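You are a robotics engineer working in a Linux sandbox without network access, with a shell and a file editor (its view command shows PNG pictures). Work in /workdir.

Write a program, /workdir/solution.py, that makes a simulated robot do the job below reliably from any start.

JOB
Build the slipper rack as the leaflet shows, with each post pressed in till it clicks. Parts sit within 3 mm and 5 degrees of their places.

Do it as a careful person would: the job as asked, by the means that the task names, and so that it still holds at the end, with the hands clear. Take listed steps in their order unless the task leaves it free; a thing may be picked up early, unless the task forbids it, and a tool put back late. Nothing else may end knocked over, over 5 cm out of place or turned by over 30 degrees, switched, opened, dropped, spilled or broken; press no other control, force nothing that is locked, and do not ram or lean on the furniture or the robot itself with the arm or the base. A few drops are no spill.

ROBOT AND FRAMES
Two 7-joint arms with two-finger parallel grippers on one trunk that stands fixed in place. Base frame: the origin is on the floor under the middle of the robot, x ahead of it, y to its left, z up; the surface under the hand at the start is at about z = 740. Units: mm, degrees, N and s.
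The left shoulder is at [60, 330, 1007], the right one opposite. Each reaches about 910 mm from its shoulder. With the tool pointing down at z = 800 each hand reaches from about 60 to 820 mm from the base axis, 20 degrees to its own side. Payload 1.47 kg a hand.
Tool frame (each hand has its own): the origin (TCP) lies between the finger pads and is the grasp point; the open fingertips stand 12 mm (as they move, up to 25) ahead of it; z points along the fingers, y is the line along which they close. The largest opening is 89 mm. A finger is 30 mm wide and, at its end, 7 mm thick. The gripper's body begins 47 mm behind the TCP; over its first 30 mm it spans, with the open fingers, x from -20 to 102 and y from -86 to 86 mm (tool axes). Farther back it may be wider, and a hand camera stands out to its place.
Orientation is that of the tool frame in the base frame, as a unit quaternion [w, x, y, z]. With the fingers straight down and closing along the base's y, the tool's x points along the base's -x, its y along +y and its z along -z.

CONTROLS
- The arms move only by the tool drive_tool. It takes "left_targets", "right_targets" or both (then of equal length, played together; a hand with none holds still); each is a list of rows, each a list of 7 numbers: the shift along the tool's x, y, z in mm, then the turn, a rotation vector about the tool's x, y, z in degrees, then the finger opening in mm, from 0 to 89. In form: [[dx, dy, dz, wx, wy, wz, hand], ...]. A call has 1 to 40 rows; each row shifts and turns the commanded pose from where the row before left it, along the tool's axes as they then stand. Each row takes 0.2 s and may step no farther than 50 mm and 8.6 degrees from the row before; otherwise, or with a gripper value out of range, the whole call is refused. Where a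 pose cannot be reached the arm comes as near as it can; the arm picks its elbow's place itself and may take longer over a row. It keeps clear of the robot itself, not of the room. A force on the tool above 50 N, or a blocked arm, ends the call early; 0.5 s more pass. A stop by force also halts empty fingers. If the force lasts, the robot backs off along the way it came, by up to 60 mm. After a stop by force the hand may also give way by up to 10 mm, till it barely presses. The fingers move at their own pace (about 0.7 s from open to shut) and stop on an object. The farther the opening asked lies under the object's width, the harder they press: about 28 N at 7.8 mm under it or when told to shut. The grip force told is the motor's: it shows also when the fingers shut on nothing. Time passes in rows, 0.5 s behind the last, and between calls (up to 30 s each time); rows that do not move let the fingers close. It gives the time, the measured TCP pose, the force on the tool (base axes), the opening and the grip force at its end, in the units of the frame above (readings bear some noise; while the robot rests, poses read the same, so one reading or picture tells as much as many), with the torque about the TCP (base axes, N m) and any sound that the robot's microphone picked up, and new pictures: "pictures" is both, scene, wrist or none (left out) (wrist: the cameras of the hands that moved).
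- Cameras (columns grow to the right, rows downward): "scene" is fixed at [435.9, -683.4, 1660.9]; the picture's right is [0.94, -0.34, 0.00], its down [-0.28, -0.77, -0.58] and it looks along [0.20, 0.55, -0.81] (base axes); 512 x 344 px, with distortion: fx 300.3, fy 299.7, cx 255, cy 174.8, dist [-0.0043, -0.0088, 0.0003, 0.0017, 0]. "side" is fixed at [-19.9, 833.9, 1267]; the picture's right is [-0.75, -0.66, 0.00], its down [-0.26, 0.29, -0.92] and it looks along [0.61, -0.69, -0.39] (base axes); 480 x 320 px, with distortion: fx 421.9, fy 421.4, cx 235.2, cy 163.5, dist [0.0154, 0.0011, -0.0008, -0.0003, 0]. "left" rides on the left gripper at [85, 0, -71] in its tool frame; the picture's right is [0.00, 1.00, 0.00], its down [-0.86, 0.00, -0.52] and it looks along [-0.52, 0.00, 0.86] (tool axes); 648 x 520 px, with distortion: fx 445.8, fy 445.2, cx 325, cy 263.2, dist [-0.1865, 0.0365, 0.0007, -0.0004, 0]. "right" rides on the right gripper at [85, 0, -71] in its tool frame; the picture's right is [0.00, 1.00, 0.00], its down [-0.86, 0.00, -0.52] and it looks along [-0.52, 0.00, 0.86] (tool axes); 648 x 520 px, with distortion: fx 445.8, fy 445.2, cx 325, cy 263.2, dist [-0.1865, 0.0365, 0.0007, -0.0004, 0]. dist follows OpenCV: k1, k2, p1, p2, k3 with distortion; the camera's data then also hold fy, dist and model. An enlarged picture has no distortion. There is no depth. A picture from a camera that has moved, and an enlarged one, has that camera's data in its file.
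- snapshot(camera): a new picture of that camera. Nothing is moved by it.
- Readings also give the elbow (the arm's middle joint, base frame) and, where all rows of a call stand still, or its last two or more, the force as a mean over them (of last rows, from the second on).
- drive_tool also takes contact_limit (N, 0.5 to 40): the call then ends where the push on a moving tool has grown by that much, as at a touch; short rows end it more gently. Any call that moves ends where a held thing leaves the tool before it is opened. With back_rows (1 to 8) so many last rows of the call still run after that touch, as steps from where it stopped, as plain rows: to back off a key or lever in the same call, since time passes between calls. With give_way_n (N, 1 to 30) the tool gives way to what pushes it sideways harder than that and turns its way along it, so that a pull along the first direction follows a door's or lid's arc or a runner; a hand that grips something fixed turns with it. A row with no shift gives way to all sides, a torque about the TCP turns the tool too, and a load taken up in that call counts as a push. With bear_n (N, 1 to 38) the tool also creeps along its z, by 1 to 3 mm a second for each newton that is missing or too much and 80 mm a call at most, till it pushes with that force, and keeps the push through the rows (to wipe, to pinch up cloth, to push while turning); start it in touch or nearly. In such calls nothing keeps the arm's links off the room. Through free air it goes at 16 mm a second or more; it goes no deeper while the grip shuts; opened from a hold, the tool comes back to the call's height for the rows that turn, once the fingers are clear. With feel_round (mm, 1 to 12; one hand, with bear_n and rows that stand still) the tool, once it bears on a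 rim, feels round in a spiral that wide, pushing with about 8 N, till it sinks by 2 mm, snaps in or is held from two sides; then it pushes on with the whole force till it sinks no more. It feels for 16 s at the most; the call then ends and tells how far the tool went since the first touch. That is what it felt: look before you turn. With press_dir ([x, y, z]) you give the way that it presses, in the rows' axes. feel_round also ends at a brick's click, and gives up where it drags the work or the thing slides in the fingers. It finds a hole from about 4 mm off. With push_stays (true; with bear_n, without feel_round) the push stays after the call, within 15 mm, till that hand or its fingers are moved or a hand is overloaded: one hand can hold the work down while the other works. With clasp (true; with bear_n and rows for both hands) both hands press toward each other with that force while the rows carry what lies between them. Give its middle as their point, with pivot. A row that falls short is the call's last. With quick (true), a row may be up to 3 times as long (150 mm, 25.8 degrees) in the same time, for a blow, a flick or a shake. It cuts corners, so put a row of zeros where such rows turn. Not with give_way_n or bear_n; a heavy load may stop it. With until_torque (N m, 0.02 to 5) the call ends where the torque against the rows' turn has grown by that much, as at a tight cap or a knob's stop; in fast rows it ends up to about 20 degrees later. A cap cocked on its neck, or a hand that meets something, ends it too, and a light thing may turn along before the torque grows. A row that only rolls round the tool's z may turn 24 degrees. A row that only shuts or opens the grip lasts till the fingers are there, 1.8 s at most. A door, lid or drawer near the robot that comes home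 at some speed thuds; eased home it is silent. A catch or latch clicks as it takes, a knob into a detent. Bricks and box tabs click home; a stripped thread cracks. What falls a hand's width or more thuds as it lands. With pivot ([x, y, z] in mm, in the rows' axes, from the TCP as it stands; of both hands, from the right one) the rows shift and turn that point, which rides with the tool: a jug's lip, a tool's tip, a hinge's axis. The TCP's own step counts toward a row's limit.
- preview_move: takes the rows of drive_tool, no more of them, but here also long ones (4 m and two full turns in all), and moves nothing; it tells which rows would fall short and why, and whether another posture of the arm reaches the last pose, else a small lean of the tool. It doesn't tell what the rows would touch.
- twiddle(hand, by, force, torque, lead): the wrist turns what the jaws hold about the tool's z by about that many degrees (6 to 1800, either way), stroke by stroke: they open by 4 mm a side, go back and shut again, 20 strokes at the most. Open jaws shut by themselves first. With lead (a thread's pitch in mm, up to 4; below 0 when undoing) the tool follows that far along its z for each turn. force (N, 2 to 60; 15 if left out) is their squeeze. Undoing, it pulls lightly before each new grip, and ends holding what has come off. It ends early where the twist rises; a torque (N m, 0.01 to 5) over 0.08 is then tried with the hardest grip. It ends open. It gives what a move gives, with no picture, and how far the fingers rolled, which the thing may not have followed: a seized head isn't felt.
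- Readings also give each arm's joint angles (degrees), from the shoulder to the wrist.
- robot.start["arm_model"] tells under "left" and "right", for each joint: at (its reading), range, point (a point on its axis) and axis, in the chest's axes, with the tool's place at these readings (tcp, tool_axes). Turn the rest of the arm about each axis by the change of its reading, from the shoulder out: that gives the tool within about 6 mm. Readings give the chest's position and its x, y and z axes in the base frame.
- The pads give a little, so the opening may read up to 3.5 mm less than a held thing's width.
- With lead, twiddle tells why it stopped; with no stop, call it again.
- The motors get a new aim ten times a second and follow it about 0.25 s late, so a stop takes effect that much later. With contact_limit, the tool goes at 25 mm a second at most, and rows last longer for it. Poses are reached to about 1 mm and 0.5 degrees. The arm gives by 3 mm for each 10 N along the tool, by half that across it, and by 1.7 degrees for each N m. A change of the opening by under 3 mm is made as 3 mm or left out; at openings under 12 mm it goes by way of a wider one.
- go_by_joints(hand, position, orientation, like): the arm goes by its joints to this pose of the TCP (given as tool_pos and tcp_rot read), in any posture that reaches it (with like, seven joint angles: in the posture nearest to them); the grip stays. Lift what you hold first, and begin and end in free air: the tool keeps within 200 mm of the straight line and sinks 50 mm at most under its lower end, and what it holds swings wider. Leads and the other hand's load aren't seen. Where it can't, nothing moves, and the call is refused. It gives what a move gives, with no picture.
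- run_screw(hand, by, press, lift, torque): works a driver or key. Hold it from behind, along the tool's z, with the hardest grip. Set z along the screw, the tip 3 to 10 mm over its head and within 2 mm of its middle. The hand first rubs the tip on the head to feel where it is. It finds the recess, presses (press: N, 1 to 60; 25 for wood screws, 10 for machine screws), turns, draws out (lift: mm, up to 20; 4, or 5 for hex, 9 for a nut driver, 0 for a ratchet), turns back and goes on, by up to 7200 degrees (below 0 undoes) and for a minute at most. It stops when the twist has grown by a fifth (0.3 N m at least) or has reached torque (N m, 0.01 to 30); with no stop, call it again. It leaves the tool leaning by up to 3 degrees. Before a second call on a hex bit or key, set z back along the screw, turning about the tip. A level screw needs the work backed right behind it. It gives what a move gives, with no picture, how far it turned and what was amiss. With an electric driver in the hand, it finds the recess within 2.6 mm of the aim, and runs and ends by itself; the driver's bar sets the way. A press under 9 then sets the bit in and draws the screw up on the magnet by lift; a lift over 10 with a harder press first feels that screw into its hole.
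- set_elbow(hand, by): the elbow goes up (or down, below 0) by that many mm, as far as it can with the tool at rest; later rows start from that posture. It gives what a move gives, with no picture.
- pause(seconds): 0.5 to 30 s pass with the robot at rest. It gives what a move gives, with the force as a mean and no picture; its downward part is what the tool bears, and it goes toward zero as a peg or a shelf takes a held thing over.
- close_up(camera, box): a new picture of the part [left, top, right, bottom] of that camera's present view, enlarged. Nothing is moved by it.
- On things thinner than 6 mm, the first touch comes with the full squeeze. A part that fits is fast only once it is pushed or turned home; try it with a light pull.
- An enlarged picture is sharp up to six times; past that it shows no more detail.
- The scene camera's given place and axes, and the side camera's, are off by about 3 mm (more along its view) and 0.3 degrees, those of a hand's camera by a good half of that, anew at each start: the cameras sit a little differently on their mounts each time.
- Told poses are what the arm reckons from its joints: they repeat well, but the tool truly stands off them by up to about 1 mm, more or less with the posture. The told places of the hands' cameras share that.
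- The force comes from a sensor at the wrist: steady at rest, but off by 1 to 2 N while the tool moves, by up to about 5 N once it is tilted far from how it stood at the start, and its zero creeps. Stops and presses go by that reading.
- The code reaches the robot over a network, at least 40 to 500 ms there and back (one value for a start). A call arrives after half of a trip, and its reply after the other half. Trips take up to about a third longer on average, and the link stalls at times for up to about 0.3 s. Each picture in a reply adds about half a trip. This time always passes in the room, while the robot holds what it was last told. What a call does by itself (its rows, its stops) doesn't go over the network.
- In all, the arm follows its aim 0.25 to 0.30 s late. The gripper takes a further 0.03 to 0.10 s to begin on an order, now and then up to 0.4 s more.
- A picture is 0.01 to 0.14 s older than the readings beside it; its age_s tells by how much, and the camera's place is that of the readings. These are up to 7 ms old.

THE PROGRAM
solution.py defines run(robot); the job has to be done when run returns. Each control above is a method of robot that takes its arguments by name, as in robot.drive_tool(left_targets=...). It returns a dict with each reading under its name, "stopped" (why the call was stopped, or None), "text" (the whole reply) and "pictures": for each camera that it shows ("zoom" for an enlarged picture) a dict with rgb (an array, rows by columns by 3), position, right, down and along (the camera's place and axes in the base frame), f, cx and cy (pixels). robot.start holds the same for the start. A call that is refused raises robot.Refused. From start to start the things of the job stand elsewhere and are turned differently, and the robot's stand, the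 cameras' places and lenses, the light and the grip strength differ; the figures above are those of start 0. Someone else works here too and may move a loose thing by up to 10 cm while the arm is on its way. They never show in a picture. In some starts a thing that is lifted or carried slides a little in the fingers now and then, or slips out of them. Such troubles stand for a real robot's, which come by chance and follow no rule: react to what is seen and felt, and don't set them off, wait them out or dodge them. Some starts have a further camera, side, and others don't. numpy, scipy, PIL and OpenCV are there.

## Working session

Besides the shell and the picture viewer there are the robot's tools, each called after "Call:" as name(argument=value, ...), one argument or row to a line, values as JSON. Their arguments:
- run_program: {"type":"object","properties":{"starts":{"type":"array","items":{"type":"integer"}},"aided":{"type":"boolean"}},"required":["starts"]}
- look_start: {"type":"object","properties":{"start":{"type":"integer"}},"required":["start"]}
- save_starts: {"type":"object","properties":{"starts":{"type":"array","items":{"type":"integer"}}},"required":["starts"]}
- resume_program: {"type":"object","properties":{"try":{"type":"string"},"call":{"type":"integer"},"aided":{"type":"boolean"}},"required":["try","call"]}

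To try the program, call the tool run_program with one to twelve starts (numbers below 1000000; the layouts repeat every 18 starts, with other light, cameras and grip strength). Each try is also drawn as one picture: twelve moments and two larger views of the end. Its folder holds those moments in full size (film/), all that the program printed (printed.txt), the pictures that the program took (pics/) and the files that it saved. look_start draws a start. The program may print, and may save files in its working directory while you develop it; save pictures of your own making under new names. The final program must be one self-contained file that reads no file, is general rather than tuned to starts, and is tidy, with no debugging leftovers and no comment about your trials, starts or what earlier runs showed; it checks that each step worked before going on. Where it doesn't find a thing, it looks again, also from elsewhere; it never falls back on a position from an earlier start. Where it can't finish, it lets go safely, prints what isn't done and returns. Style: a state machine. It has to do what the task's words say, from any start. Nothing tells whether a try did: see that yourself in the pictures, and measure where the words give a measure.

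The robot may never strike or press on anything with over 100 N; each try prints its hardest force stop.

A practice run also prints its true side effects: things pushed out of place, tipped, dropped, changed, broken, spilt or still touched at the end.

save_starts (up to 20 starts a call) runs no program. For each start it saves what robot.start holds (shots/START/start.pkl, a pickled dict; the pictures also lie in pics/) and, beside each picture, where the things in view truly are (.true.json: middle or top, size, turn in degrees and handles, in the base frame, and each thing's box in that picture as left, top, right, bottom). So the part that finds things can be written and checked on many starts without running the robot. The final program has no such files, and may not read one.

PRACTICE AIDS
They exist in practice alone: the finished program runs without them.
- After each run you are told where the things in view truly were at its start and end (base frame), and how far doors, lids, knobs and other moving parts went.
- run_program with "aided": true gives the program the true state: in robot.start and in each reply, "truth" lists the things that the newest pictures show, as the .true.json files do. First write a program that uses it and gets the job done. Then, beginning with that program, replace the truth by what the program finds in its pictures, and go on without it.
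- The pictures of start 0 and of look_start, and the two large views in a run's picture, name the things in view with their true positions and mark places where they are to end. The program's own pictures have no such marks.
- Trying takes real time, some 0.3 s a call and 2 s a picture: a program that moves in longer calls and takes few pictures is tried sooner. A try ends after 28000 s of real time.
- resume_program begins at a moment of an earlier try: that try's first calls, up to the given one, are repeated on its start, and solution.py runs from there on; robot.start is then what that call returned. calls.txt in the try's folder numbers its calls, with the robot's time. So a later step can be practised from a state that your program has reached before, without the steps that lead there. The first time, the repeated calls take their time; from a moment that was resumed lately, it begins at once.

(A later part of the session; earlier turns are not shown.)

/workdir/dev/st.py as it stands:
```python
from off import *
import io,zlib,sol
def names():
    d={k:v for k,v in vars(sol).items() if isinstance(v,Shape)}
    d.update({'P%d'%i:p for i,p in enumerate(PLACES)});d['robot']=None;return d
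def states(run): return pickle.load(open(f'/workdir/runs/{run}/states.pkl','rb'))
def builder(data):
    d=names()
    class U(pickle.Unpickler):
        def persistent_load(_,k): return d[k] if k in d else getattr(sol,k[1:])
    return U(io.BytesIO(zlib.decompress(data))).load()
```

```bash
cd /workdir && cat src/g_builder.py | sed -n 360,700p
```

```text
        arm.travel(goal.shifted(55 * Z), self.others())
        if arm.feel(goal.shifted(8 * Z), 7, 4.0):
            arm.feel(goal.shifted(-3 * Z), 6, 1.5)
        if arm.pose.p[2] > goal.p[2] + (45 if part in self.strays else 12):
            raise Trouble(f"something is under the {part.shape.name}")
        part.pose = move.goal
        self.let_go(arm)
        return self.go_on

    @staticmethod
    def let_go(arm):
        opening, arm.held = open_for(arm.held.shape), None
        arm.set_grip(opening)
        arm.rise(45)

    def align(self):
        """Measures the held part and its seat in one picture, from close beside the seat."""
        move, arm, shape = self.move, self.move.arm, self.move.part.shape
        seat = self.base.pose @ move.goal
        hand = seat @ arm.held.pose.inverse()
        if shape is ROD:
            eye = self.over_rod_end(hand, seat)
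        else:
            aside = hand.R[:, 1] * np.sign(hand.R[:, 1] @ (self.base.pose.p - seat.p)) * (-34 if shape is POST else 45)
            eye = hand.shifted(aside + (DEPTHS[shape] + HOVER + 4) * Z)
        view = arm.look_from(eye, self.others())
        self.fit_rack(view, Pose(seat.p, self.base.pose.R), (3, 3, 0, 0, 0, 0.3), [self.measure_held(arm, view)])
        return self.insert

    def measure_held(self, arm, view):
        """Where the held part is. It may have slid in the fingers, and tilted if it did not go in before."""
        shape, pose = arm.held.shape, view.tool @ arm.held.pose
        if shape is ROD:
            return Body(ROD, pose)
        if shape is POST:
            pose = by_its_cap(view, pose)
            looks, colours, slides, doubt = POST_ENDS, ["cap", "bright"], (0,), 1
        else:
            looks, colours, slides, doubt = shape, [shape.name], (0, 10, 20) if self.move.tries else (0,), 4
        spreads = (0.8, 0.5, doubt, 0.15, 3.0 if self.move.tries else 0.3, 0.1)
        guesses = [pose.shifted(-slide * Z) for slide in slides]
        fits = [Fit([view], [Body(looks, guess)], colours, view.tool, spreads, reach=30) for guess in guesses]
        fit, guess = max(zip(fits, guesses), key=lambda result: result[0].share)
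        if fit.good(0.4, 20):
            pose = fit.motion @ guess
        arm.held = Body(shape, view.tool.inverse() @ pose)
        return Body(shape, pose)

    def insert(self):
        """Lowers the held part onto its seat, and lets the chamfers lead it in."""
        move, arm, shape = self.move, self.move.arm, self.move.part.shape
        seat = self.base.pose @ move.goal
        hand, depth = seat @ arm.held.pose.inverse(), DEPTHS[shape]
        over = hand.shifted((depth + HOVER) * Z)
        height = max(over.p[2], arm.pose.p[2])
        arm.slide(*(pose.shifted((height - pose.p[2]) * Z) for pose in (arm.pose, over)), over)
        arm.slide(hand.shifted((depth + 6) * Z), step=3.0)
        arm.clicked = False
        arm.follow(arm.trace([hand.shifted((depth + 4) * Z), hand.shifted(-2 * Z)], 2.0), contact_limit=4)
        for _ in range(3):
            before = arm.pose.p[2]
            if before - hand.p[2] < 4:
                break
            arm.bear(9, 4)
            if before - arm.pose.p[2] < 0.5:
                break
        if shape is ROD and arm.pose.p[2] - hand.p[2] > 2:
            arm.wiggle(3 * seat.R[:, 0])
        if arm.force[2] > 3:
            arm.bear(1, 3)
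        if arm.pose.p[2] - hand.p[2] > depth - 7 and shape is not ROD:
            arm.slide(over)
            move.tries += 1
            if move.tries < MOST_TRIES:
                return self.align
            raise Trouble(f"the {shape.name} does not go in")
        move.part.pose = seat
        self.loose.remove(move.part)
        self.strays = [part for part in self.strays if part is not move.part]
        self.built[move.place] = move.part
        self.unpressed.append(move.part)
        self.let_go(arm)
        return self.press

    def take_out(self, place):
        """Counts the part in a place as loose again."""
        part = self.built.pop(place)
        self.unpressed = [other for other in self.unpressed if other is not part]
        self.loose.append(part)

    def press(self):
        """Presses the part home with the shut fingertips, a post until it clicks, and feels how high it stands."""
        move, arm, part = self.move, self.move.arm, self.move.part
        touch = plan_press(arm, part, self.bodies())
        arm.travel(touch.shifted(22 * Z), self.bodies(), SHUT)
        arm.slide(touch.shifted(12 * Z))
        unloaded = arm.force
        if arm.feel(touch.shifted(-6 * Z), 5, 1.5) and (arm.force - unloaded)[2] < 2:
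            self.take_out(move.place)
            raise Trouble(f"the {part.shape.name} is not in its place")
        if part.shape is POST:
            for force in PRESS_FORCES:
                if not arm.clicked:
                    arm.bear(force, 5)
            if not arm.clicked:
                arm.call([np.r_[-Z @ arm.told.R, 0, 0, 0]] * 5)
        else:
            arm.bear(10, 5)
        proud = arm.pose.p[2] - touch.p[2]
        arm.bear(1, 6 if part.shape is POST else 3)
        arm.rise(25)
        move.tries += 1
        if arm.clicked if part.shape is POST else proud < 3:
            self.unpressed.remove(part)
            self.troubles = 0
            return self.go_on
        if move.tries > MOST_TRIES:
            return self.choose if proud < 3 else self.give_up
        if proud < 3:
            return self.press
        self.take_out(move.place)
        part.pose = part.pose.shifted(proud * Z)
        return self.grasp

    # States after a trouble

    def recover(self, trouble):
        print(f"Trouble: {trouble}.")
        self.unsure = True
        return self.report if self.troubles > MOST_TROUBLES + 1 else self.once_more(self.withdraw)

    def withdraw(self):
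        """Lifts a hand that is low. What it holds is put back, so that the table can be looked over again."""
        for arm in (self.left, self.right):
            if arm.pose.p[2] < 1050:
                arm.rise(60)
            if arm.held and arm is not self.move.arm:
                self.lay_down(arm)
        return self.put_back if self.move and self.move.arm.held else self.survey

    def lay_down(self, arm):
        """Lowers what a hand holds onto a free spot until it rests, and lets go of it."""
        spot = freest_spot(arm, self.table, self.others())
        arm.cross(Pose(spot + 220 * Z, hand_frame(arm.outward(spot))), self.others())
        arm.feel(arm.pose.shifted((TABLE_Z - arm.pose.p[2]) * Z), 5, 5.0)
        self.let_go(arm)

    def put_back(self):
        """Takes the held part back. Where that keeps failing, it is left wherever it comes to rest, as a stray."""
        move, arm, part = self.move, self.move.arm, self.move.part
        if move.returns > 1 and part not in (self.base, *self.strays):
            self.strays.append(part)
        if part is self.base:
            spots = [move.home, *alike(BASE, self.site)]
        elif part not in self.strays:
            spots = [move.home, *(itertools.chain(*self.spare_poses(part, arm)) if part.shape in SIDE_PIECES else ())]
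        elif part.shape is POST and not has_fallen(part) and not move.returns:
            spots = [move.home]
        else:
            spots = [*itertools.chain(*self.spare_poses(part, arm)), move.home]
        obstacles = skins(self.others())
        spots = [spot for spot in spots if can_release(arm, arm.held, spot, obstacles)] or spots
        move.place, move.goal = None, spots[move.returns % len(spots)]
        move.returns += 1
        return self.set_down

    def tidy(self):
        """Takes a close look at each stray part that is due or at the rack, and sets out to lay it as it is wanted."""
        for part in [part for part in self.strays if self.is_due(part) or overlaps(part, self.base, 20)]:
            self.examine(part)
            if part.shape is not POST and self.lies_ready(part):
                self.strays.remove(part)
                continue
            self.move = first_of(self.tidying_moves(part))
            if self.move:
                return self.once_more(self.grasp)
        return self.choose if self.built else self.arrange

    def tidying_moves(self, part):
        """The moves that may help with a stray, the most helpful first."""
        if self.is_due(part) and has_fallen(part):
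            yield self.plan_aside(part, suits=can_hand_over)
        elif self.is_due(part) and part.shape is POST:
            yield self.plan_into_rack(part)
        yield self.plan_aside(part)
        yield self.plan_aside(part, self.partner(self.arm_for(part.shape)))
        yield self.plan_uncovering(part)

    def plan_uncovering(self, stray):
        """The move that takes the topmost part out of the rack again, if a stray lies under the rack's parts."""
        middle = stray.pose @ middle_of(stray.shape)
        roofs = {place: part for place, part in self.built.items()
                 if part.shape in (ROD, PINK) and part.pose.p[2] > middle[2] + 20}
        if self.taken_back == MOST_TAKEN_BACK or not any(overlaps(stray, part, 45) for part in roofs.values()):
            return None
        place = min(roofs, key=lambda place: (-place.pose.p[2], roofs[place].distance(middle)))
        move = self.plan_aside(roofs[place])
        if move:
            self.take_out(place)
            self.taken_back += 1
        return move

    def drag(self):
        """Drags the next part, which cannot be grasped where it lies, into the open under the shut fingertips."""
        shape = self.next_places()[0].shape
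        parts = [part for part in self.loose if part.shape is shape and (part in self.strays or shape in SIDE_PIECES)]
        for part, arm in itertools.product(parts, (self.left, self.right)):
            plan = plan_drag(arm, self.arm_for(shape), part, self.table, self.bodies(part))
            if plan:
                touch, shift = plan
                self.use(arm).travel(touch.shifted(25 * Z), self.bodies(), SHUT)
                if not arm.feel(touch.shifted(-8 * Z), 4, 1.5):
                    arm.wipe(shift, 6)
                arm.rise(40)
                self.unsure = True
                return self.once_more(self.survey)
        raise Trouble(f"no {shape.name} can be taken to its place")

    def turn_over(self):
        """Sets a fallen part upright in the left hand: the right hand takes it by one end and passes it back."""
        left, right, part = self.left, self.right, self.move.part
        onward = self.plan_onward(part)
        (offering, taking), (retaking, giving) = plan_meeting(right, left.held, onward.hold)
        left.travel(offering, self.others())
        in_the_air = [Body(hand_shape(MEETING_OPENING), offering), left.held.moved(offering)]
        right.travel(backed_off(taking, 60), [*self.others(), *in_the_air], MEETING_OPENING)
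        self.hand_over(left, right, taking, offering @ left.held.pose)
        left.slide(backed_off(retaking, 75))
        right.slide(giving)
        self.hand_over(right, left, retaking, retaking @ onward.hold)
        self.move, part.pose = onward, onward.home
        right.park(self.others())
        return self.align if onward.place else self.put_back

    def plan_onward(self, part):
        """The move of a fallen part as if it had stood upright: a post in the holder, a side piece on the table."""
        if part.shape is POST:
            move = first_of(self.plan_into_rack(Body(POST, slot)) for slot in self.free_slots(POST))
            if not move:
                raise Trouble("no post can be taken to its place")
            move.part = part
            return move
        move, point = copy.copy(self.move), np.array(GRIPS[part.shape][0])
        move.hold = move.hold @ Pose(point, turn(-roll_of(part) * X)) @ Pose(-point)
        move.home = level(np.r_[(part.pose @ point)[:2], TABLE_Z], part.pose.yaw)
        return move

    @staticmethod
    def hand_over(giver, taker, grasp, pose):
        """Passes the part that is at a pose from one hand to the other."""
        shape = giver.held.shape
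        taker.feel(grasp, 8, 4.0)
        taker.set_grip(SHUT)
        if taker.opening < GRIPS[shape][2] - 3:
            taker.set_grip(MEETING_OPENING)
            taker.slide(backed_off(grasp, 75))
            raise Trouble(f"the {taker.side} hand did not get hold of the {shape.name}")
        taker.held, giver.held = Body(shape, grasp.inverse() @ pose), None
        giver.set_grip(MEETING_OPENING)
        giver.slide(backed_off(giver.pose, 75))

    def examine(self, part):
        """Measures a stray from two sides, with the arm that is to take it unless the other one is much nearer."""
        middle, others = part.pose @ middle_of(part.shape), self.bodies(part)
        arm = self.arm_for(part.shape)
        arm = self.use(arm if arm.slack(middle, -Z) > self.partner(arm).slack(middle, -Z) - 200 else self.partner(arm))
        around = skins([part, *(body for body in others if body.shape in (BASE, *TOPS))])
        top = around[length((around - middle)[:, :2]) < 70, 2].max()
        eye = np.r_[middle[:2], top + (350 if part.shape is ROD else 250)]
        across = direction(bearing(long_axis(part)) + 90)
        self.doubted.append(part)
        views = [arm.look_from(eye_at(eye + side * 60 * across, arm.outward(middle)), self.bodies(), OPEN)
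                 for side in SIGNS]
        measure = measure_standing if part.shape is POST and not has_fallen(part) else measure_lying
        part.pose = measure(views, part, [body for body in others if body.shape not in (HOLDER, CRADLE)])
        self.doubted.pop()

    def lies_ready(self, part):
        """Whether a part lies as it did in the kit; if so, it gets that very pose."""
        poses = [level(np.r_[part.pose.p[:2], TABLE_Z], part.pose.yaw)]
        if part.shape is ROD:
            slots = [slot @ Pose((np.clip((slot.inverse() @ part.pose.p)[0], -12, 12), 0, 0))
                     for slot in self.free_slots(ROD)]
            poses = [pose for slot in slots for pose in alike(ROD, slot)]
        for pose in poses:
            if length(pose @ part.shape.skin - part.skin()).max() < 7:
                part.pose = pose
                return True
        return False

    # Ends

    def inspect(self):
        """Looks whether the top tier lies as it should."""
        arm = self.use(self.right)
        view = arm.look_from(eye_at(self.base.pose.p + 560 * Z, arm.outward(self.base.pose.p)), self.bodies(), OPEN)
        self.fit_rack(view, self.base.pose, FLAT)
        for place in STEPS[-1]:
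            if presence([view], Body(ROD_SHINE, self.built[place].pose), "steel", ()) < 0.3:
                self.take_out(place)
                raise Trouble("a rod has left its place")
        return self.finish

    def give_up(self):
        for arm in (self.left, self.right):
            if arm.held:
                self.lay_down(arm)
        return self.finish

    def finish(self):
        for arm in (self.right, self.left):
            arm.park(self.bodies())
        return self.report

    def report(self):
        undone = [f"{self.wanted(shape)} x {shape.name} not in place" for shape in TOPS if self.wanted(shape)]
        undone += [f"a {part.shape.name} not pressed home" for part in self.unpressed]
        print("Not done: " + ", ".join(undone) + "." if undone else "The rack is built.")


def run(robot):
    builder = Builder(robot)
    builder.run(builder.survey)
```

```bash
cd /workdir && cat src/f_planning.py
```

```text
# ---------------------------------------------------------------------------------------------
# Planning
# ---------------------------------------------------------------------------------------------

MEETING = np.array([450.0, 0.0, 1100.0])      # where the hands meet to set a fallen part upright
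MEETING_OPENING = 48
SHIFTS = {POST: (0, -20, 20), ROD: (0, -40, 40, -75, 75, -110, 110, -140, 140),
          TEAL: (0, -21, 21, -42, 42), PINK: (0, -21, 21, -42, 42)}
RISES = np.outer(np.arange(25, 240, 15), Z)     # the shifts by which a part is lifted clear of everything


def open_for(shape):
    """The fingers' opening on the way to a part and away from it."""
    return 29 if shape in (ROD, BASE) else 32


def open_to_take(part):
    return open_for(part.shape) + 6 * (part.shape in SIDE_PIECES and has_fallen(part))


def width_of(held):
    """The width of a held part between the fingers."""
    on_its_side = held.shape in SIDE_PIECES and abs(held.pose.R[1, 2]) > 0.7
    return BAR_HEIGHT - 4 if on_its_side else GRIPS[held.shape][2]


def clear_of_table(pose, opening):
    """The pose, backed off along the fingers as far as their tips need."""
    tips = pose @ grid([-15, 15], [-opening / 2 - 7, opening / 2 + 7], [fingertip_reach(opening)])
    return backed_off(pose, max(0, TABLE_Z + 2.5 - tips[:, 2].min()) / -pose.R[2, 2])


def grasps(part, roughly=True, shift=0.0, back=0.0):
    """The hand's poses for taking a part, each with the pose that the part then has in the hand, and a cost.

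    The fingers turn a long part about its length until it lies roughly flat between them, so they may come at
    a roll where that is good enough. They may be shifted along the part, and held back from their usual depth.
    """
    point, depth, _ = GRIPS[part.shape]
    headings, pitches = bearing(long_axis(part)) + np.array([0, 180]), (0, 10, -10, 20, 30)
    rolls = (0, 12, -12, 22, -22, 32, -32) if roughly and part.shape is not BASE else (0,)
    if part.shape is POST and has_fallen(part):
        point = middle_of(POST)
    elif part.shape is POST:
        headings, pitches, rolls = range(0, 360, 15), (0, 10, 20, 30), (0,)
    for heading, pitch, roll in itertools.product(headings, pitches, rolls):
        aim = part.pose @ point + shift * long_axis(part) * np.sign(long_axis(part) @ direction(heading))
        rolled = backed_off(Pose(aim, hand_frame(heading, pitch, roll)), depth + back)
        rolled = clear_of_table(rolled, open_to_take(part))
        square = backed_off(Pose(aim, hand_frame(heading, pitch)), length(rolled.p - aim))
        past_middle = fingertip_reach(SHUT) + 10 * abs(np.tan(np.radians(pitch))) - length(rolled.p - aim)
        if past_middle > 0.7 or part.shape in SIDE_PIECES and not has_fallen(part):
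            yield rolled, square.inverse() @ part.pose, 0.12 * abs(shift) + 1.2 * back


def odd_grasps(part, failed):
    """The grasps for a part that may lie among others. Those near the spots of failed grasps cost more."""
    for shift, back in itertools.product(SHIFTS[part.shape], (0, 5, 10)):
        for grasp, hold, cost in grasps(part, True, shift, back):
            yield grasp, hold, cost + 25 * sum(length(grasp.p - spot) < 16 for spot in failed)


def alike(shape, pose):
    """The poses in which a part looks the same as in this one."""
    step = {POST: 20, ROD: 180, BASE: 180}.get(shape, 360)
    return [pose @ level((0, 0, 0), yaw) for yaw in range(0, 360, step)]


class Move:
    """How an arm takes a part to a goal. With a place, the goal is given in the base's frame."""

    def __init__(self, arm, part, grasp, pull, hold, goal):
        self.arm, self.part, self.pull, self.hold, self.goal = arm, part, pull, hold, goal
        self.grasp = part.pose.inverse() @ grasp
        self.home = part.pose
        self.place = None
        self.tries = 0
        self.returns = 0


def grasp_gap(arm, part, grasp, obstacles):
    return min(arm.clearance(backed_off(grasp, back), open_to_take(part), obstacles) for back in (0, 25))


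def can_take(arm, part, bodies):
    obstacles = skins(bodies)
    return any(arm.strain(grasp) < 28 and grasp_gap(arm, part, grasp, obstacles) > 5 for grasp, *_ in grasps(part))


def can_release(arm, held, goal, obstacles):
    hand = goal @ held.pose.inverse()
    return arm.strain(hand) < np.inf and arm.clearance(hand, open_for(held.shape), obstacles) > 1.5


def gap_along(part, shifts, bodies):
    """The least gap between a part and the bodies while it is shifted so."""
    points = part.skin() + np.reshape(shifts, (-1, 1, 3))
    return min((body.distance(points).min() for body in bodies), default=np.inf)


def way_out(pull):
    """The shifts by which a part is raised by a pull's height, drawn along the pull, and lifted."""
    return np.vstack([np.linspace(pull * Z, pull, 9), pull + RISES])


def freeing_pulls(part, others):
    """The pulls that get a part out from under the others, the shortest first; a nil one where nothing is over it."""
    roofs = [body for body in others if body.shape in (ROD, *SIDE_PIECES)]
    if gap_along(part, RISES, roofs) > -3:
        return [np.zeros(3)]
    ways = grid((30, 60, 100, 150), (8, 30), bearing(long_axis(part)) + np.arange(0, 360, 30))
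    least = min(gap_along(part, np.zeros(3), others), 0) - 2
    return [pull for pull in ways[:, :1] * direction(ways[:, 2]) + ways[:, 1:2] * Z
            if gap_along(part, pull + RISES, roofs) > 8 and gap_along(part, way_out(pull), others) > least]


def has_free_way(arm, part, grasp, pull, obstacles):
    """Whether an arm can come down to a grasp, and leave it by a pull."""
    poses = [*map(backed_off(grasp, 50).shifted, RISES[::3]), *map(grasp.shifted, way_out(pull)[2::3])]
    return arm.strain(grasp.shifted(pull)) < np.inf and all(
        arm.clearance(pose, open_to_take(part), obstacles) > 1 for pose in poses)


def plan_move(arm, part, options, goals, others, suits=None):
    """The least awkward way to take a part to a goal without touching the others, or None.

    The goals come in lists, and a later list counts only where the earlier ones fail.
    """
    before, after, pulls = skins([part, *others]), skins(others), freeing_pulls(part, others)
    options = [(arm.strain(grasp) + cost, grasp, hold) for grasp, hold, cost in options]
    best, least = None, np.inf
    for strain, grasp, hold in sorted(options, key=lambda option: option[0]):
        if strain >= least:
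            break
        gap = grasp_gap(arm, part, grasp, before)
        if gap < 1.5 or suits and not suits(Body(part.shape, hold)):
            continue
        pull = next((pull for pull in pulls if has_free_way(arm, part, grasp, pull, after)), None)
        if pull is None:
            continue
        strain += 4 * max(0, 6 - gap)
        releases = [(arm.strain(goal @ hold.inverse()) + 200 * rank, goal)
                    for rank, poses in enumerate(goals) for goal in poses]
        for more, goal in sorted(releases, key=lambda release: release[0]):
            if strain + more >= least:
                break
            if arm.clearance(goal @ hold.inverse(), open_for(part.shape), after) > 3:
                best, least = Move(arm, part, grasp, pull, hold, goal), strain + more
    return best


def touches(arm, point, headings, pitches):
    """The poses at which an arm's shut fingertips just touch a point from above, the least awkward first."""
    poses = []
    for heading, pitch in itertools.product(headings, pitches):
        frame = hand_frame(heading, pitch)
        poses.append(Pose(point - frame @ (-15 * np.sign(pitch), 0, fingertip_reach(SHUT)), frame))
    return sorted((pose for pose in poses if arm.strain(pose) < np.inf), key=arm.strain)


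def plan_press(arm, part, bodies):
    """The pose at which the shut fingertips just touch the top of a part."""
    top, obstacles = part.pose @ (0, 0, TOPS[part.shape]), skins(body for body in bodies if body is not part)
    headings = [heading_and_lean(arm.pose.R)[0]]
    if part.shape is POST:
        headings += list(arm.outward(top) + np.arange(-90, 91, 30))
    for pose in touches(arm, top, headings, (0, 10, 20, 30, -10)):
        if arm.clearance(pose.shifted(4 * Z), SHUT, obstacles) > 1:
            return pose
    raise Trouble(f"the top of the {part.shape.name} is out of reach")


def plan_drag(arm, taker, part, table, others):
    """Where an arm's fingertips touch a part, and how far they drag it so that the taker has room for it, or None.

    Round parts are dragged along their length only.
    """
    middle, skin, obstacles = part.pose @ middle_of(part.shape), part.skin(), skins(others)
    top = np.r_[middle[:2], skin[length((skin - middle)[:, :2]) < 18, 2].max()]
    ways = grid(bearing(long_axis(part)) + np.arange(0, 360, 30 if part.shape in SIDE_PIECES else 180), (50, 90, 150))
    shifts = direction(ways[:, 0]) * ways[:, 1:]
    worth = np.minimum(room_at(room_in(table & ~footprint(others, 0)), top + shifts), 70) - 0.05 * length(shifts)
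    worth += 0.5 * np.minimum(taker.slack(top + shifts, -Z), 20)
    inland = room_at(room_in(table), skin + shifts[:, None]).min(1) > 5
    poses = touches(arm, top, arm.outward(top) + np.arange(-90, 91, 30), (10, 20, 30, 40))
    least = min(gap_along(part, np.zeros(3), others), 0) - 2
    for shift in shifts[inland][np.argsort(-worth[inland])]:
        path = np.outer(np.linspace(0, 1, 11), shift)
        if gap_along(part, path, others) > least:
            for pose in poses:
                if arm.strain(pose.shifted(shift)) < np.inf and all(
                        arm.clearance(pose.shifted(step + 3 * Z), SHUT, obstacles) > 1 for step in path):
                    return pose, shift
    return None


def end_grips(held):
    """The poses, in the holding hand's frame, at which the other hand can take a part by one end.

    That is a post's peg, or a side piece's boss on the side of the holding hand's camera.
    """
    if held.shape is POST:
        point, inward, across = (0, 0, PEG_LENGTH - 2), long_axis(held), Y
    else:
        end = np.sign(long_axis(held)[0])
        point = (end * (HALF_WIDTH + 10), 0, held.shape.skin[:, 2].max() / 2)
        inward, across = -end * long_axis(held), held.pose.R[:, 1]
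    return [Pose(held.pose @ point, squared(np.c_[np.cross(s * across, inward), s * across, inward])) for s in SIGNS]


def can_hand_over(held):
    hand = hand_shape(MEETING_OPENING)
    return all(grip.R[0, 2] < 0 and hand.distance(grip @ hand.skin).min() > 10 for grip in end_grips(held))


def plan_meeting(right, held, wanted):
    """How a fallen part gets from its pose in the left hand to the wanted one, by way of the right hand.

    Gives the poses of the left and the right hand for passing it over, and those for passing it back.
    """
    grips = end_grips(held)
    first = Pose(MEETING, hand_frame(-90, 45 + bearing(-grips[0].R[::2, 2]) / 2))
    if held.shape is POST:
        second = Pose(MEETING, turn(-bearing(-wanted.R[::-2, 2]) / 2 * Z) @ hand_frame(0, 0, -90))
        post = second @ wanted
        taking = min((first @ grip for grip in grips), key=lambda pose: abs(right.twist(pose)))
        return (first, taking), (second, Pose(post @ (0, 0, PEG_LENGTH - 2), hand_frame(bearing(post.R[:, 2]), 90)))
    ways = [(first @ grip, first @ wanted @ held.pose.inverse() @ grip) for grip in grips]
    taking, giving = min(ways, key=lambda poses: max(abs(right.twist(pose)) for pose in poses))
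    return (first, taking), (first, giving)


def room_at(room, points):
    return sample(room, cells_of(points))


def least_effort(arm, points, along, pitches):
    """How awkward it is to work at the points, with the fingers pitched outward along these directions."""
    outward = unit((points - arm.shoulder) * (1, 1, 0))
    along = outward if along is None else along * np.sign((along * outward).sum(-1, keepdims=True))
    efforts = []
    for pitch in np.radians(pitches):
        slack = arm.slack(points, np.sin(pitch) * along - np.cos(pitch) * Z)
        efforts.append(np.degrees(pitch) + np.maximum(0, 40 - slack) + 20 * np.maximum(0, 18 - slack))
    return np.min(efforts, axis=0)


def choose_site(left, right, table, base, fixed, loose):
    """A place for the base where the arms reach the whole rack and the fewest loose parts are in the way."""
    sites = np.vstack([[*base.pose.p[:2], base.pose.yaw], grid(np.arange(420, 700, 8), np.arange(-150, 350, 8),
                                                               np.arange(0, 180, 6))])
    along = direction(sites[:, 2])
    across = np.cross(Z, along)

    def at(x, y, height=0.0):
        return np.c_[sites[:, :2], np.full(len(sites), TABLE_Z + height)] + x * along + y * across

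    top = STEPS[-1][0].pose.p[2] + 50
    cost = sum(0.5 * least_effort(left, at(x, y, top - 15), None, (0, 10, 20)) for x, y in CORNERS)
    cost += sum(least_effort(left, at(s * HALF_LENGTH, 0, top), across, (0, 10)) for s in SIGNS)
    cost += sum(0.3 * least_effort(right, at(0, y, top), along, (0, 10, 20)) for y in NOTCHES)
    rim = np.stack([at(x, y) for x in span(HALF_LENGTH, 30) for y in span(HALF_WIDTH, 30)])
    cost += 20 * np.maximum(0, 29 - room_at(room_in(table), rim).min(0))
    room = room_at(room_in(~footprint(fixed, 0)), rim).min(0)
    cost += 20 * np.maximum(0, 38 - room) + 0.4 * np.maximum(0, 75 - room)
    for part in loose:
        room = room_at(room_in(~footprint([part], 0)), rim).min(0)
        cost += 14 * (room < 36) + 6 * (room < 70)
    cost[0] -= 8
    x, y, yaw = sites[np.argmin(cost)]
    return level((x, y, TABLE_Z), yaw)


def best_spots(middles, yaws, worth, half, table, taken):
    """The worthiest of these spots at which a part of some half length has room, as poses."""
    free = room_in((room_in(table) > 12) & ~footprint(taken, 0))
    room = np.min([room_at(free, middles + x * direction(yaws)) + 0.1 * abs(x) for x in span(half, 40)], axis=0)
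    worth = worth + np.minimum(room, 46) + 0.1 * np.minimum(room_at(room_in(table), middles), 170)
    worth[room < 34] = -np.inf
    poses = []
    while len(poses) < 8 and worth.max() > -np.inf:
        best = worth.argmax()
        poses.append(level(middles[best], yaws[best]))
        worth[length(middles - middles[best]) < 30] = -np.inf
    return poses


def spare_spots(arm, table, bodies, site):
    """Free spots far from the site for a long part. It lies across the arm, so that it can be taken either way."""
    spots = grid(np.arange(380, 720, 10), np.arange(-100, 800, 10), [TABLE_Z], np.arange(-45, 46, 15))
    middles, swerves = spots[:, :3], spots[:, 3]
    slack = arm.slack(middles + 100 * Z, -Z)
    worth = 0.06 * length(middles - site.p) - 0.12 * np.abs(swerves) + 0.08 * np.minimum(slack, 130)
    worth[slack < 30] = -np.inf
    taken = [*bodies, Body(Shape("site", [Box((-205, 205), (-130, 130), (0, 1))]), site)]
    return best_spots(middles, bearing((middles - arm.shoulder).T) + 90 + swerves, worth, HALF_WIDTH + 5, table, taken)


def shared_spots(arms, half, table, bodies):
    """Free spots that both arms reach, with their fingers leaning along a part of some half length."""
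    spots = grid(np.arange(380, 820, 10), np.arange(-350, 350, 10), [TABLE_Z], np.arange(0, 180, 15))
    middles, yaws = spots[:, :3], spots[:, 3]
    effort = np.max([least_effort(arm, middles + 30 * Z, direction(yaws), (0, 10, 20, 30)) for arm in arms], axis=0)
    return best_spots(middles, yaws, np.where(effort < 55, -0.7 * effort, -np.inf), half, table, bodies)


def freest_spot(arm, table, bodies):
    """The spot within an arm's reach that is farthest from the bodies and from the table's edges."""
    spots = grid(np.arange(380, 720, 10), np.arange(-700, 800, 10), [TABLE_Z])
    room = room_at(room_in(table & ~footprint(bodies, 0)), spots)
    return spots[np.argmax(room * (arm.slack(spots + 200 * Z, -Z) > 30))]
```

```bash
cd /workdir && cat dev/t28.py; cat dev/sv.py; cat dev/ev2.py; cat dev/devlog.py; cat dev/drop.py; ls runs | tail -20
```

```text
from sv import *
tiles=[]
for run,call in [('049_start200',None),('049_start202',124),('049_start204',121),('049_start206',79),('049_start208',76),('049_start208',277),('049_start209',313),('049_start203',151)]:
    for c,data,i,ds in surveys(run):
        if call and not call<=c<=call+3 or not call and not 150<c<190: continue
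        b=builder(data);V=[mkview(d) for d in ds];b.take_stock(V)
        for x in b.strays:
            top=x.pose@(0,0,112) if not has_fallen(x) else x.pose@middle_of(POST)
            known=[k for k in b.bodies(x) if k.shape not in(HOLDER,CRADLE)]
            pr=[presence([v],x,'cap',known) for v in V];v=V[int(np.argmax(pr))];px=v.project(top).astype(int)
            print(run,c,x.pose.p,has_fallen(x),np.round(pr,2))
            im=cv2.copyMakeBorder(v.rgb[:,:,::-1].copy(),60,60,60,60,0)[px[1]:px[1]+120,px[0]:px[0]+120];im=cv2.resize(im,(300,300),interpolation=cv2.INTER_CUBIC);cv2.circle(im,(150,150),32,(0,255,0),1);cv2.putText(im,run[-3:],(3,14),0,.5,(0,255,255),1);tiles.append(im)
        break
while len(tiles)%4: tiles.append(tiles[0]*0)
cv2.imwrite('/workdir/v/a.png',np.vstack([np.hstack(tiles[i:i+4]) for i in range(0,len(tiles),4)]))
# offline access to a dev run's surveys
from st import *
def mkview(d):
    c=Calibration();c.mount=Pose(d['cal'][0],d['cal'][1]);c.tilt=d['cal'][2]
    return View(d['pic'],c,d['opening'],d['usual'])
def load(run): return states(run),pickle.load(open(f'/workdir/runs/{run}/views.pkl','rb'))
def surveys(run):
    S,V=load(run);idx=[i for i,d in enumerate(V) if d['state']=='survey'];ss=[s for s in S if s[1]=='survey']
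    if len(idx)!=5*len(ss): print('mismatch',run,len(idx),len(ss))
    for k,s in enumerate(ss):
        if 5*k+4<len(idx): yield s[0],s[2],idx[5*k],[V[i] for i in idx[5*k:5*k+5]]
import sys,re
for run in sys.argv[1:]:
    out=[];L=open(f'/workdir/runs/{run}/log.txt').read().split('\n')
    for i,l in enumerate(L):
        if 'DROP' in l:
            m=re.search(r'\[\s*(-?[\d.]+)\s+(-?[\d.]+)\s+(-?[\d.]+)',L[i+1]);out.append('\n  DROP %s %s @%s'%(l.split()[1],l.split()[3],','.join(str(round(float(x))) for x in m.groups())))
        elif l.startswith('> recover'): out.append('!'+''.join(w[0] for w in l.split()[6:]) if 'slipped' not in l else 'slip#'+l.split()[5])
        elif l.startswith('   stray'): out.append(re.sub(r'\s+',' ',re.sub(r'\.\d*','',l.split('roll')[0].replace('   stray ','').replace('mid','').replace('axis',''))).replace(' [','['))
        elif re.match(r'> (turn_over|drag|give_up|put_back|set_down)',l) and out: out.append(l.split()[1])
        elif re.search(r'fit v\[\d+, \d+\] post cap',l): out.append('stand:'+l.split('share')[1].split()[0])
    print(run[4:],*out)
# ---- development logging ----
import pickle,re,time as _time,traceback
_LOG=open('log.txt','w');_V=[];_S={'t':0,'n':0,'state':''}
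np.set_printoptions(precision=1,suppress=True,linewidth=200)
def log(*a): print(*a,file=_LOG,flush=True)
def _pp(P):
    h,l=heading_and_lean(P.R) if P.R[2,2]<0 else (P.yaw,turn_onto(Z,P.R[:,2]));return '%s h%.1f l%.1f'%(P.p,h,length(l))
_order=Arm.order
def order(self,control,**k):
    def c(**kk):
        rep=control(**kk);_S['n']+=1;_S['t']=rep['t'];_S['rep']=rep;return rep
    try: return _order(self,c,**k)
    finally:
        rep=_S['rep']
        ex=[l[:42] if "force on the tool changed" in l else l[:260] for l in rep['text'].split('\n') if not l.startswith(('left_','right_','chest','t:','left joints','right joints')) and l.strip()]
        log('    #%d %s n%d'%(_S['n'],self.side[0],len(k.get(self.side+'_targets',()))),_pp(self.pose),'F',self.force,'w',self.opening,'J',*[round(x) for x in rep[self.side+'_joint angles']],ex or '')
Arm.order=order
_pres=presence
def presence(views,body,*a):
    r=_pres(views,body,*a);_S.setdefault('pres',[]).append('%s%.2f'%(body.shape.name[0],r));return r
_look=Arm.look
def look(self):
    v=_look(self);b=_S['B']
    _V.append(dict(state=_S['state'],side=self.side,pic=_S['rep']['pictures'][self.side],opening=round(self.opening),usual=self.table_colour,cal=(self.calibration.mount.p,self.calibration.mount.R,self.calibration.tilt),
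        bodies=[(x.shape.name,x.pose.p,x.pose.R,x in b.rack(),b.move is not None and x is b.move.part) for x in b.bodies() if x.shape.name!='leaflet'],held=self.held and (self.held.shape.name,self.held.pose.p,self.held.pose.R),truth=_S['rep'].get('truth')))
    v.index=len(_V)-1;return v
Arm.look=look
_fit=Fit.__init__
def fit(self,views,bodies,colours,*a,**k):
    _fit(self,views,bodies,colours,*a,**k)
    log('   fit v%s %s %s'%([getattr(v,'index',None) for v in views],bodies[0].shape.name,'+'.join(colours)),self.change,'share %.2f n %d'%(self.share,self.matched),_pp(self.pose))
Fit.__init__=fit
_cal=calibrate
def calibrate(views,base):
    c,s=_cal(views,base);log('   cal',c.mount.p,turn_vector(CAMERA_MOUNT.R.T@c.mount.R)*10,turn_vector(c.tilt)*10,'share %.2f'%s);return c,s
import io,base64,zlib
_ST=[]
def _names():
    d={k:v for k,v in globals().items() if isinstance(v,Shape)}
    d.update({'P%d'%i:p for i,p in enumerate(PLACES)});return d
def _dump(b):
    ids={id(v):k for k,v in _names().items()};ids[id(b.left.robot)]='robot'
    ids.update({id(v):'C'+k for k,v in globals().items() if isinstance(v,type) and v.__module__==__name__})
    class P(pickle.Pickler):
        def persistent_id(_,o): return ids.get(id(o))
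    f=io.BytesIO();P(f,2).dump(b);return zlib.compress(f.getvalue())
def _load(data,robot):
    d=_names();d['robot']=robot
    class U(pickle.Unpickler):
        def persistent_load(_,k): return d[k] if k in d else globals()[k[1:]]
    return U(io.BytesIO(zlib.decompress(data))).load()
def _wrap(name):
    f=getattr(Builder,name)
    def g(self,*a):
        if _S.get('pres'): log('   presence',*_S.pop('pres'))
        _S['state']=name;_S['B']=self;m=self.move
        if name!='recover': _ST.append((_S['n'],name,_dump(self)))
        log('>',name,'t',_S['t'],'call',_S['n'],*(a or ()),*([m.part.shape.name,m.part.pose.p,'->',m.goal.p] if m and name in('locate',) else []))
        return f(self,*a)
    setattr(Builder,name,g)
for _n in 'survey arrange calibrate choose locate grasp set_down align insert press recover finish search inspect give_up find_rack put_back withdraw report tidy turn_over drag'.split():
    if hasattr(Builder,_n): _wrap(_n)
_run=run
def run(robot):
    try:
        if '_RESUME' in globals():
            _S['n'],name,data=_RESUME;b=_load(data,robot);_S['B']=b;b.__dict__.setdefault('doubted',[]);b.__dict__.setdefault('taken_back',0);b.left.read(robot.start);b.right.read(robot.start)
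            if 'experiment' in globals(): experiment(b)
            else: b.run(getattr(b,name))
        else: _run(robot)
    except Exception: log(traceback.format_exc());print('CRASH',traceback.format_exc()[-300:])
    finally: pickle.dump(_V,open('views.pkl','wb'));pickle.dump(_ST,open('states.pkl','wb'))
_ms=measure_lying
def measure_lying(views,part,others):
    p=_ms(views,part,others);b=Body(part.shape,p)
    log('   stray',part.shape.name,'mid',p@middle_of(part.shape),'axis',long_axis(b)*10,'roll',round(bearing(p.R[2,:0:-1])),'notch %.2f'%notch_contrast(views,p));return p
_lf=Arm.look_from
def look_from(self,pose,*a):
    v=_lf(self,pose,*a)
    if v.tool.p[2]-pose.p[2]>7: log('   eye raised',round(v.tool.p[2]-pose.p[2]))
    return v
Arm.look_from=look_from
# ---- forced drops ----
import random
_D={'rng':None,'left':0,'count':None,'held':False}
_P={'pink':0.12,'teal':0.12,'rod':0.04,'post':0.33,'base':0.0}
_call=Arm.call
def call(self,steps,**o):
    if _D['rng'] is None:
        _D['rng']=random.Random(str(self.robot.start['pictures']['scene']['position']) if self.robot.start.get('pictures') else 1);_D['left']=3
    r=_D['rng']
    if _S['state']=='grasp' and self.held and not _D['held']:
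        _D['count']=r.randint(6,42) if _D['left'] and r.random()<_P[self.held.shape.name] else None
    if _S['state']=='grasp': _D['held']=bool(self.held)
    if not self.held and _S['state'] in('press','tidy','survey','locate'): _D['count']=None
    if self.held and _D['count'] is not None and not o.get('contact_limit') and not o.get('bear_n'):
        if _D['count']<len(steps):
            k=min(_D['count'],36);_D['count']=None;_D['left']-=1
            rows=[[*map(float,s),0.0] for s in steps[:k+2]]+[[0.0]*7]*2
            rows=[list(x) for x in rows]
            for x in rows[k:k+3]: x[6]=self.opening+10
            log('   DROP',self.held.shape.name,'in',_S['state'])
            held,self.held=self.held,None
            self.order(self.robot.drive_tool,**{self.side+'_targets':rows})
            self.held=held
            return self.order(self.robot.drive_tool,**{self.side+'_targets':[[0.0]*7]})
        _D['count']-=len(steps)
    return _call(self,steps,**o)
Arm.call=call
044_start156
044_start157
044_start158
044_start159
045_start151
046_start150
047_start150
048_start159
049_start200
049_start201
049_start202
049_start203
049_start204
049_start205
049_start206
049_start207
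049_start208
049_start209
049_start210
049_start211
```

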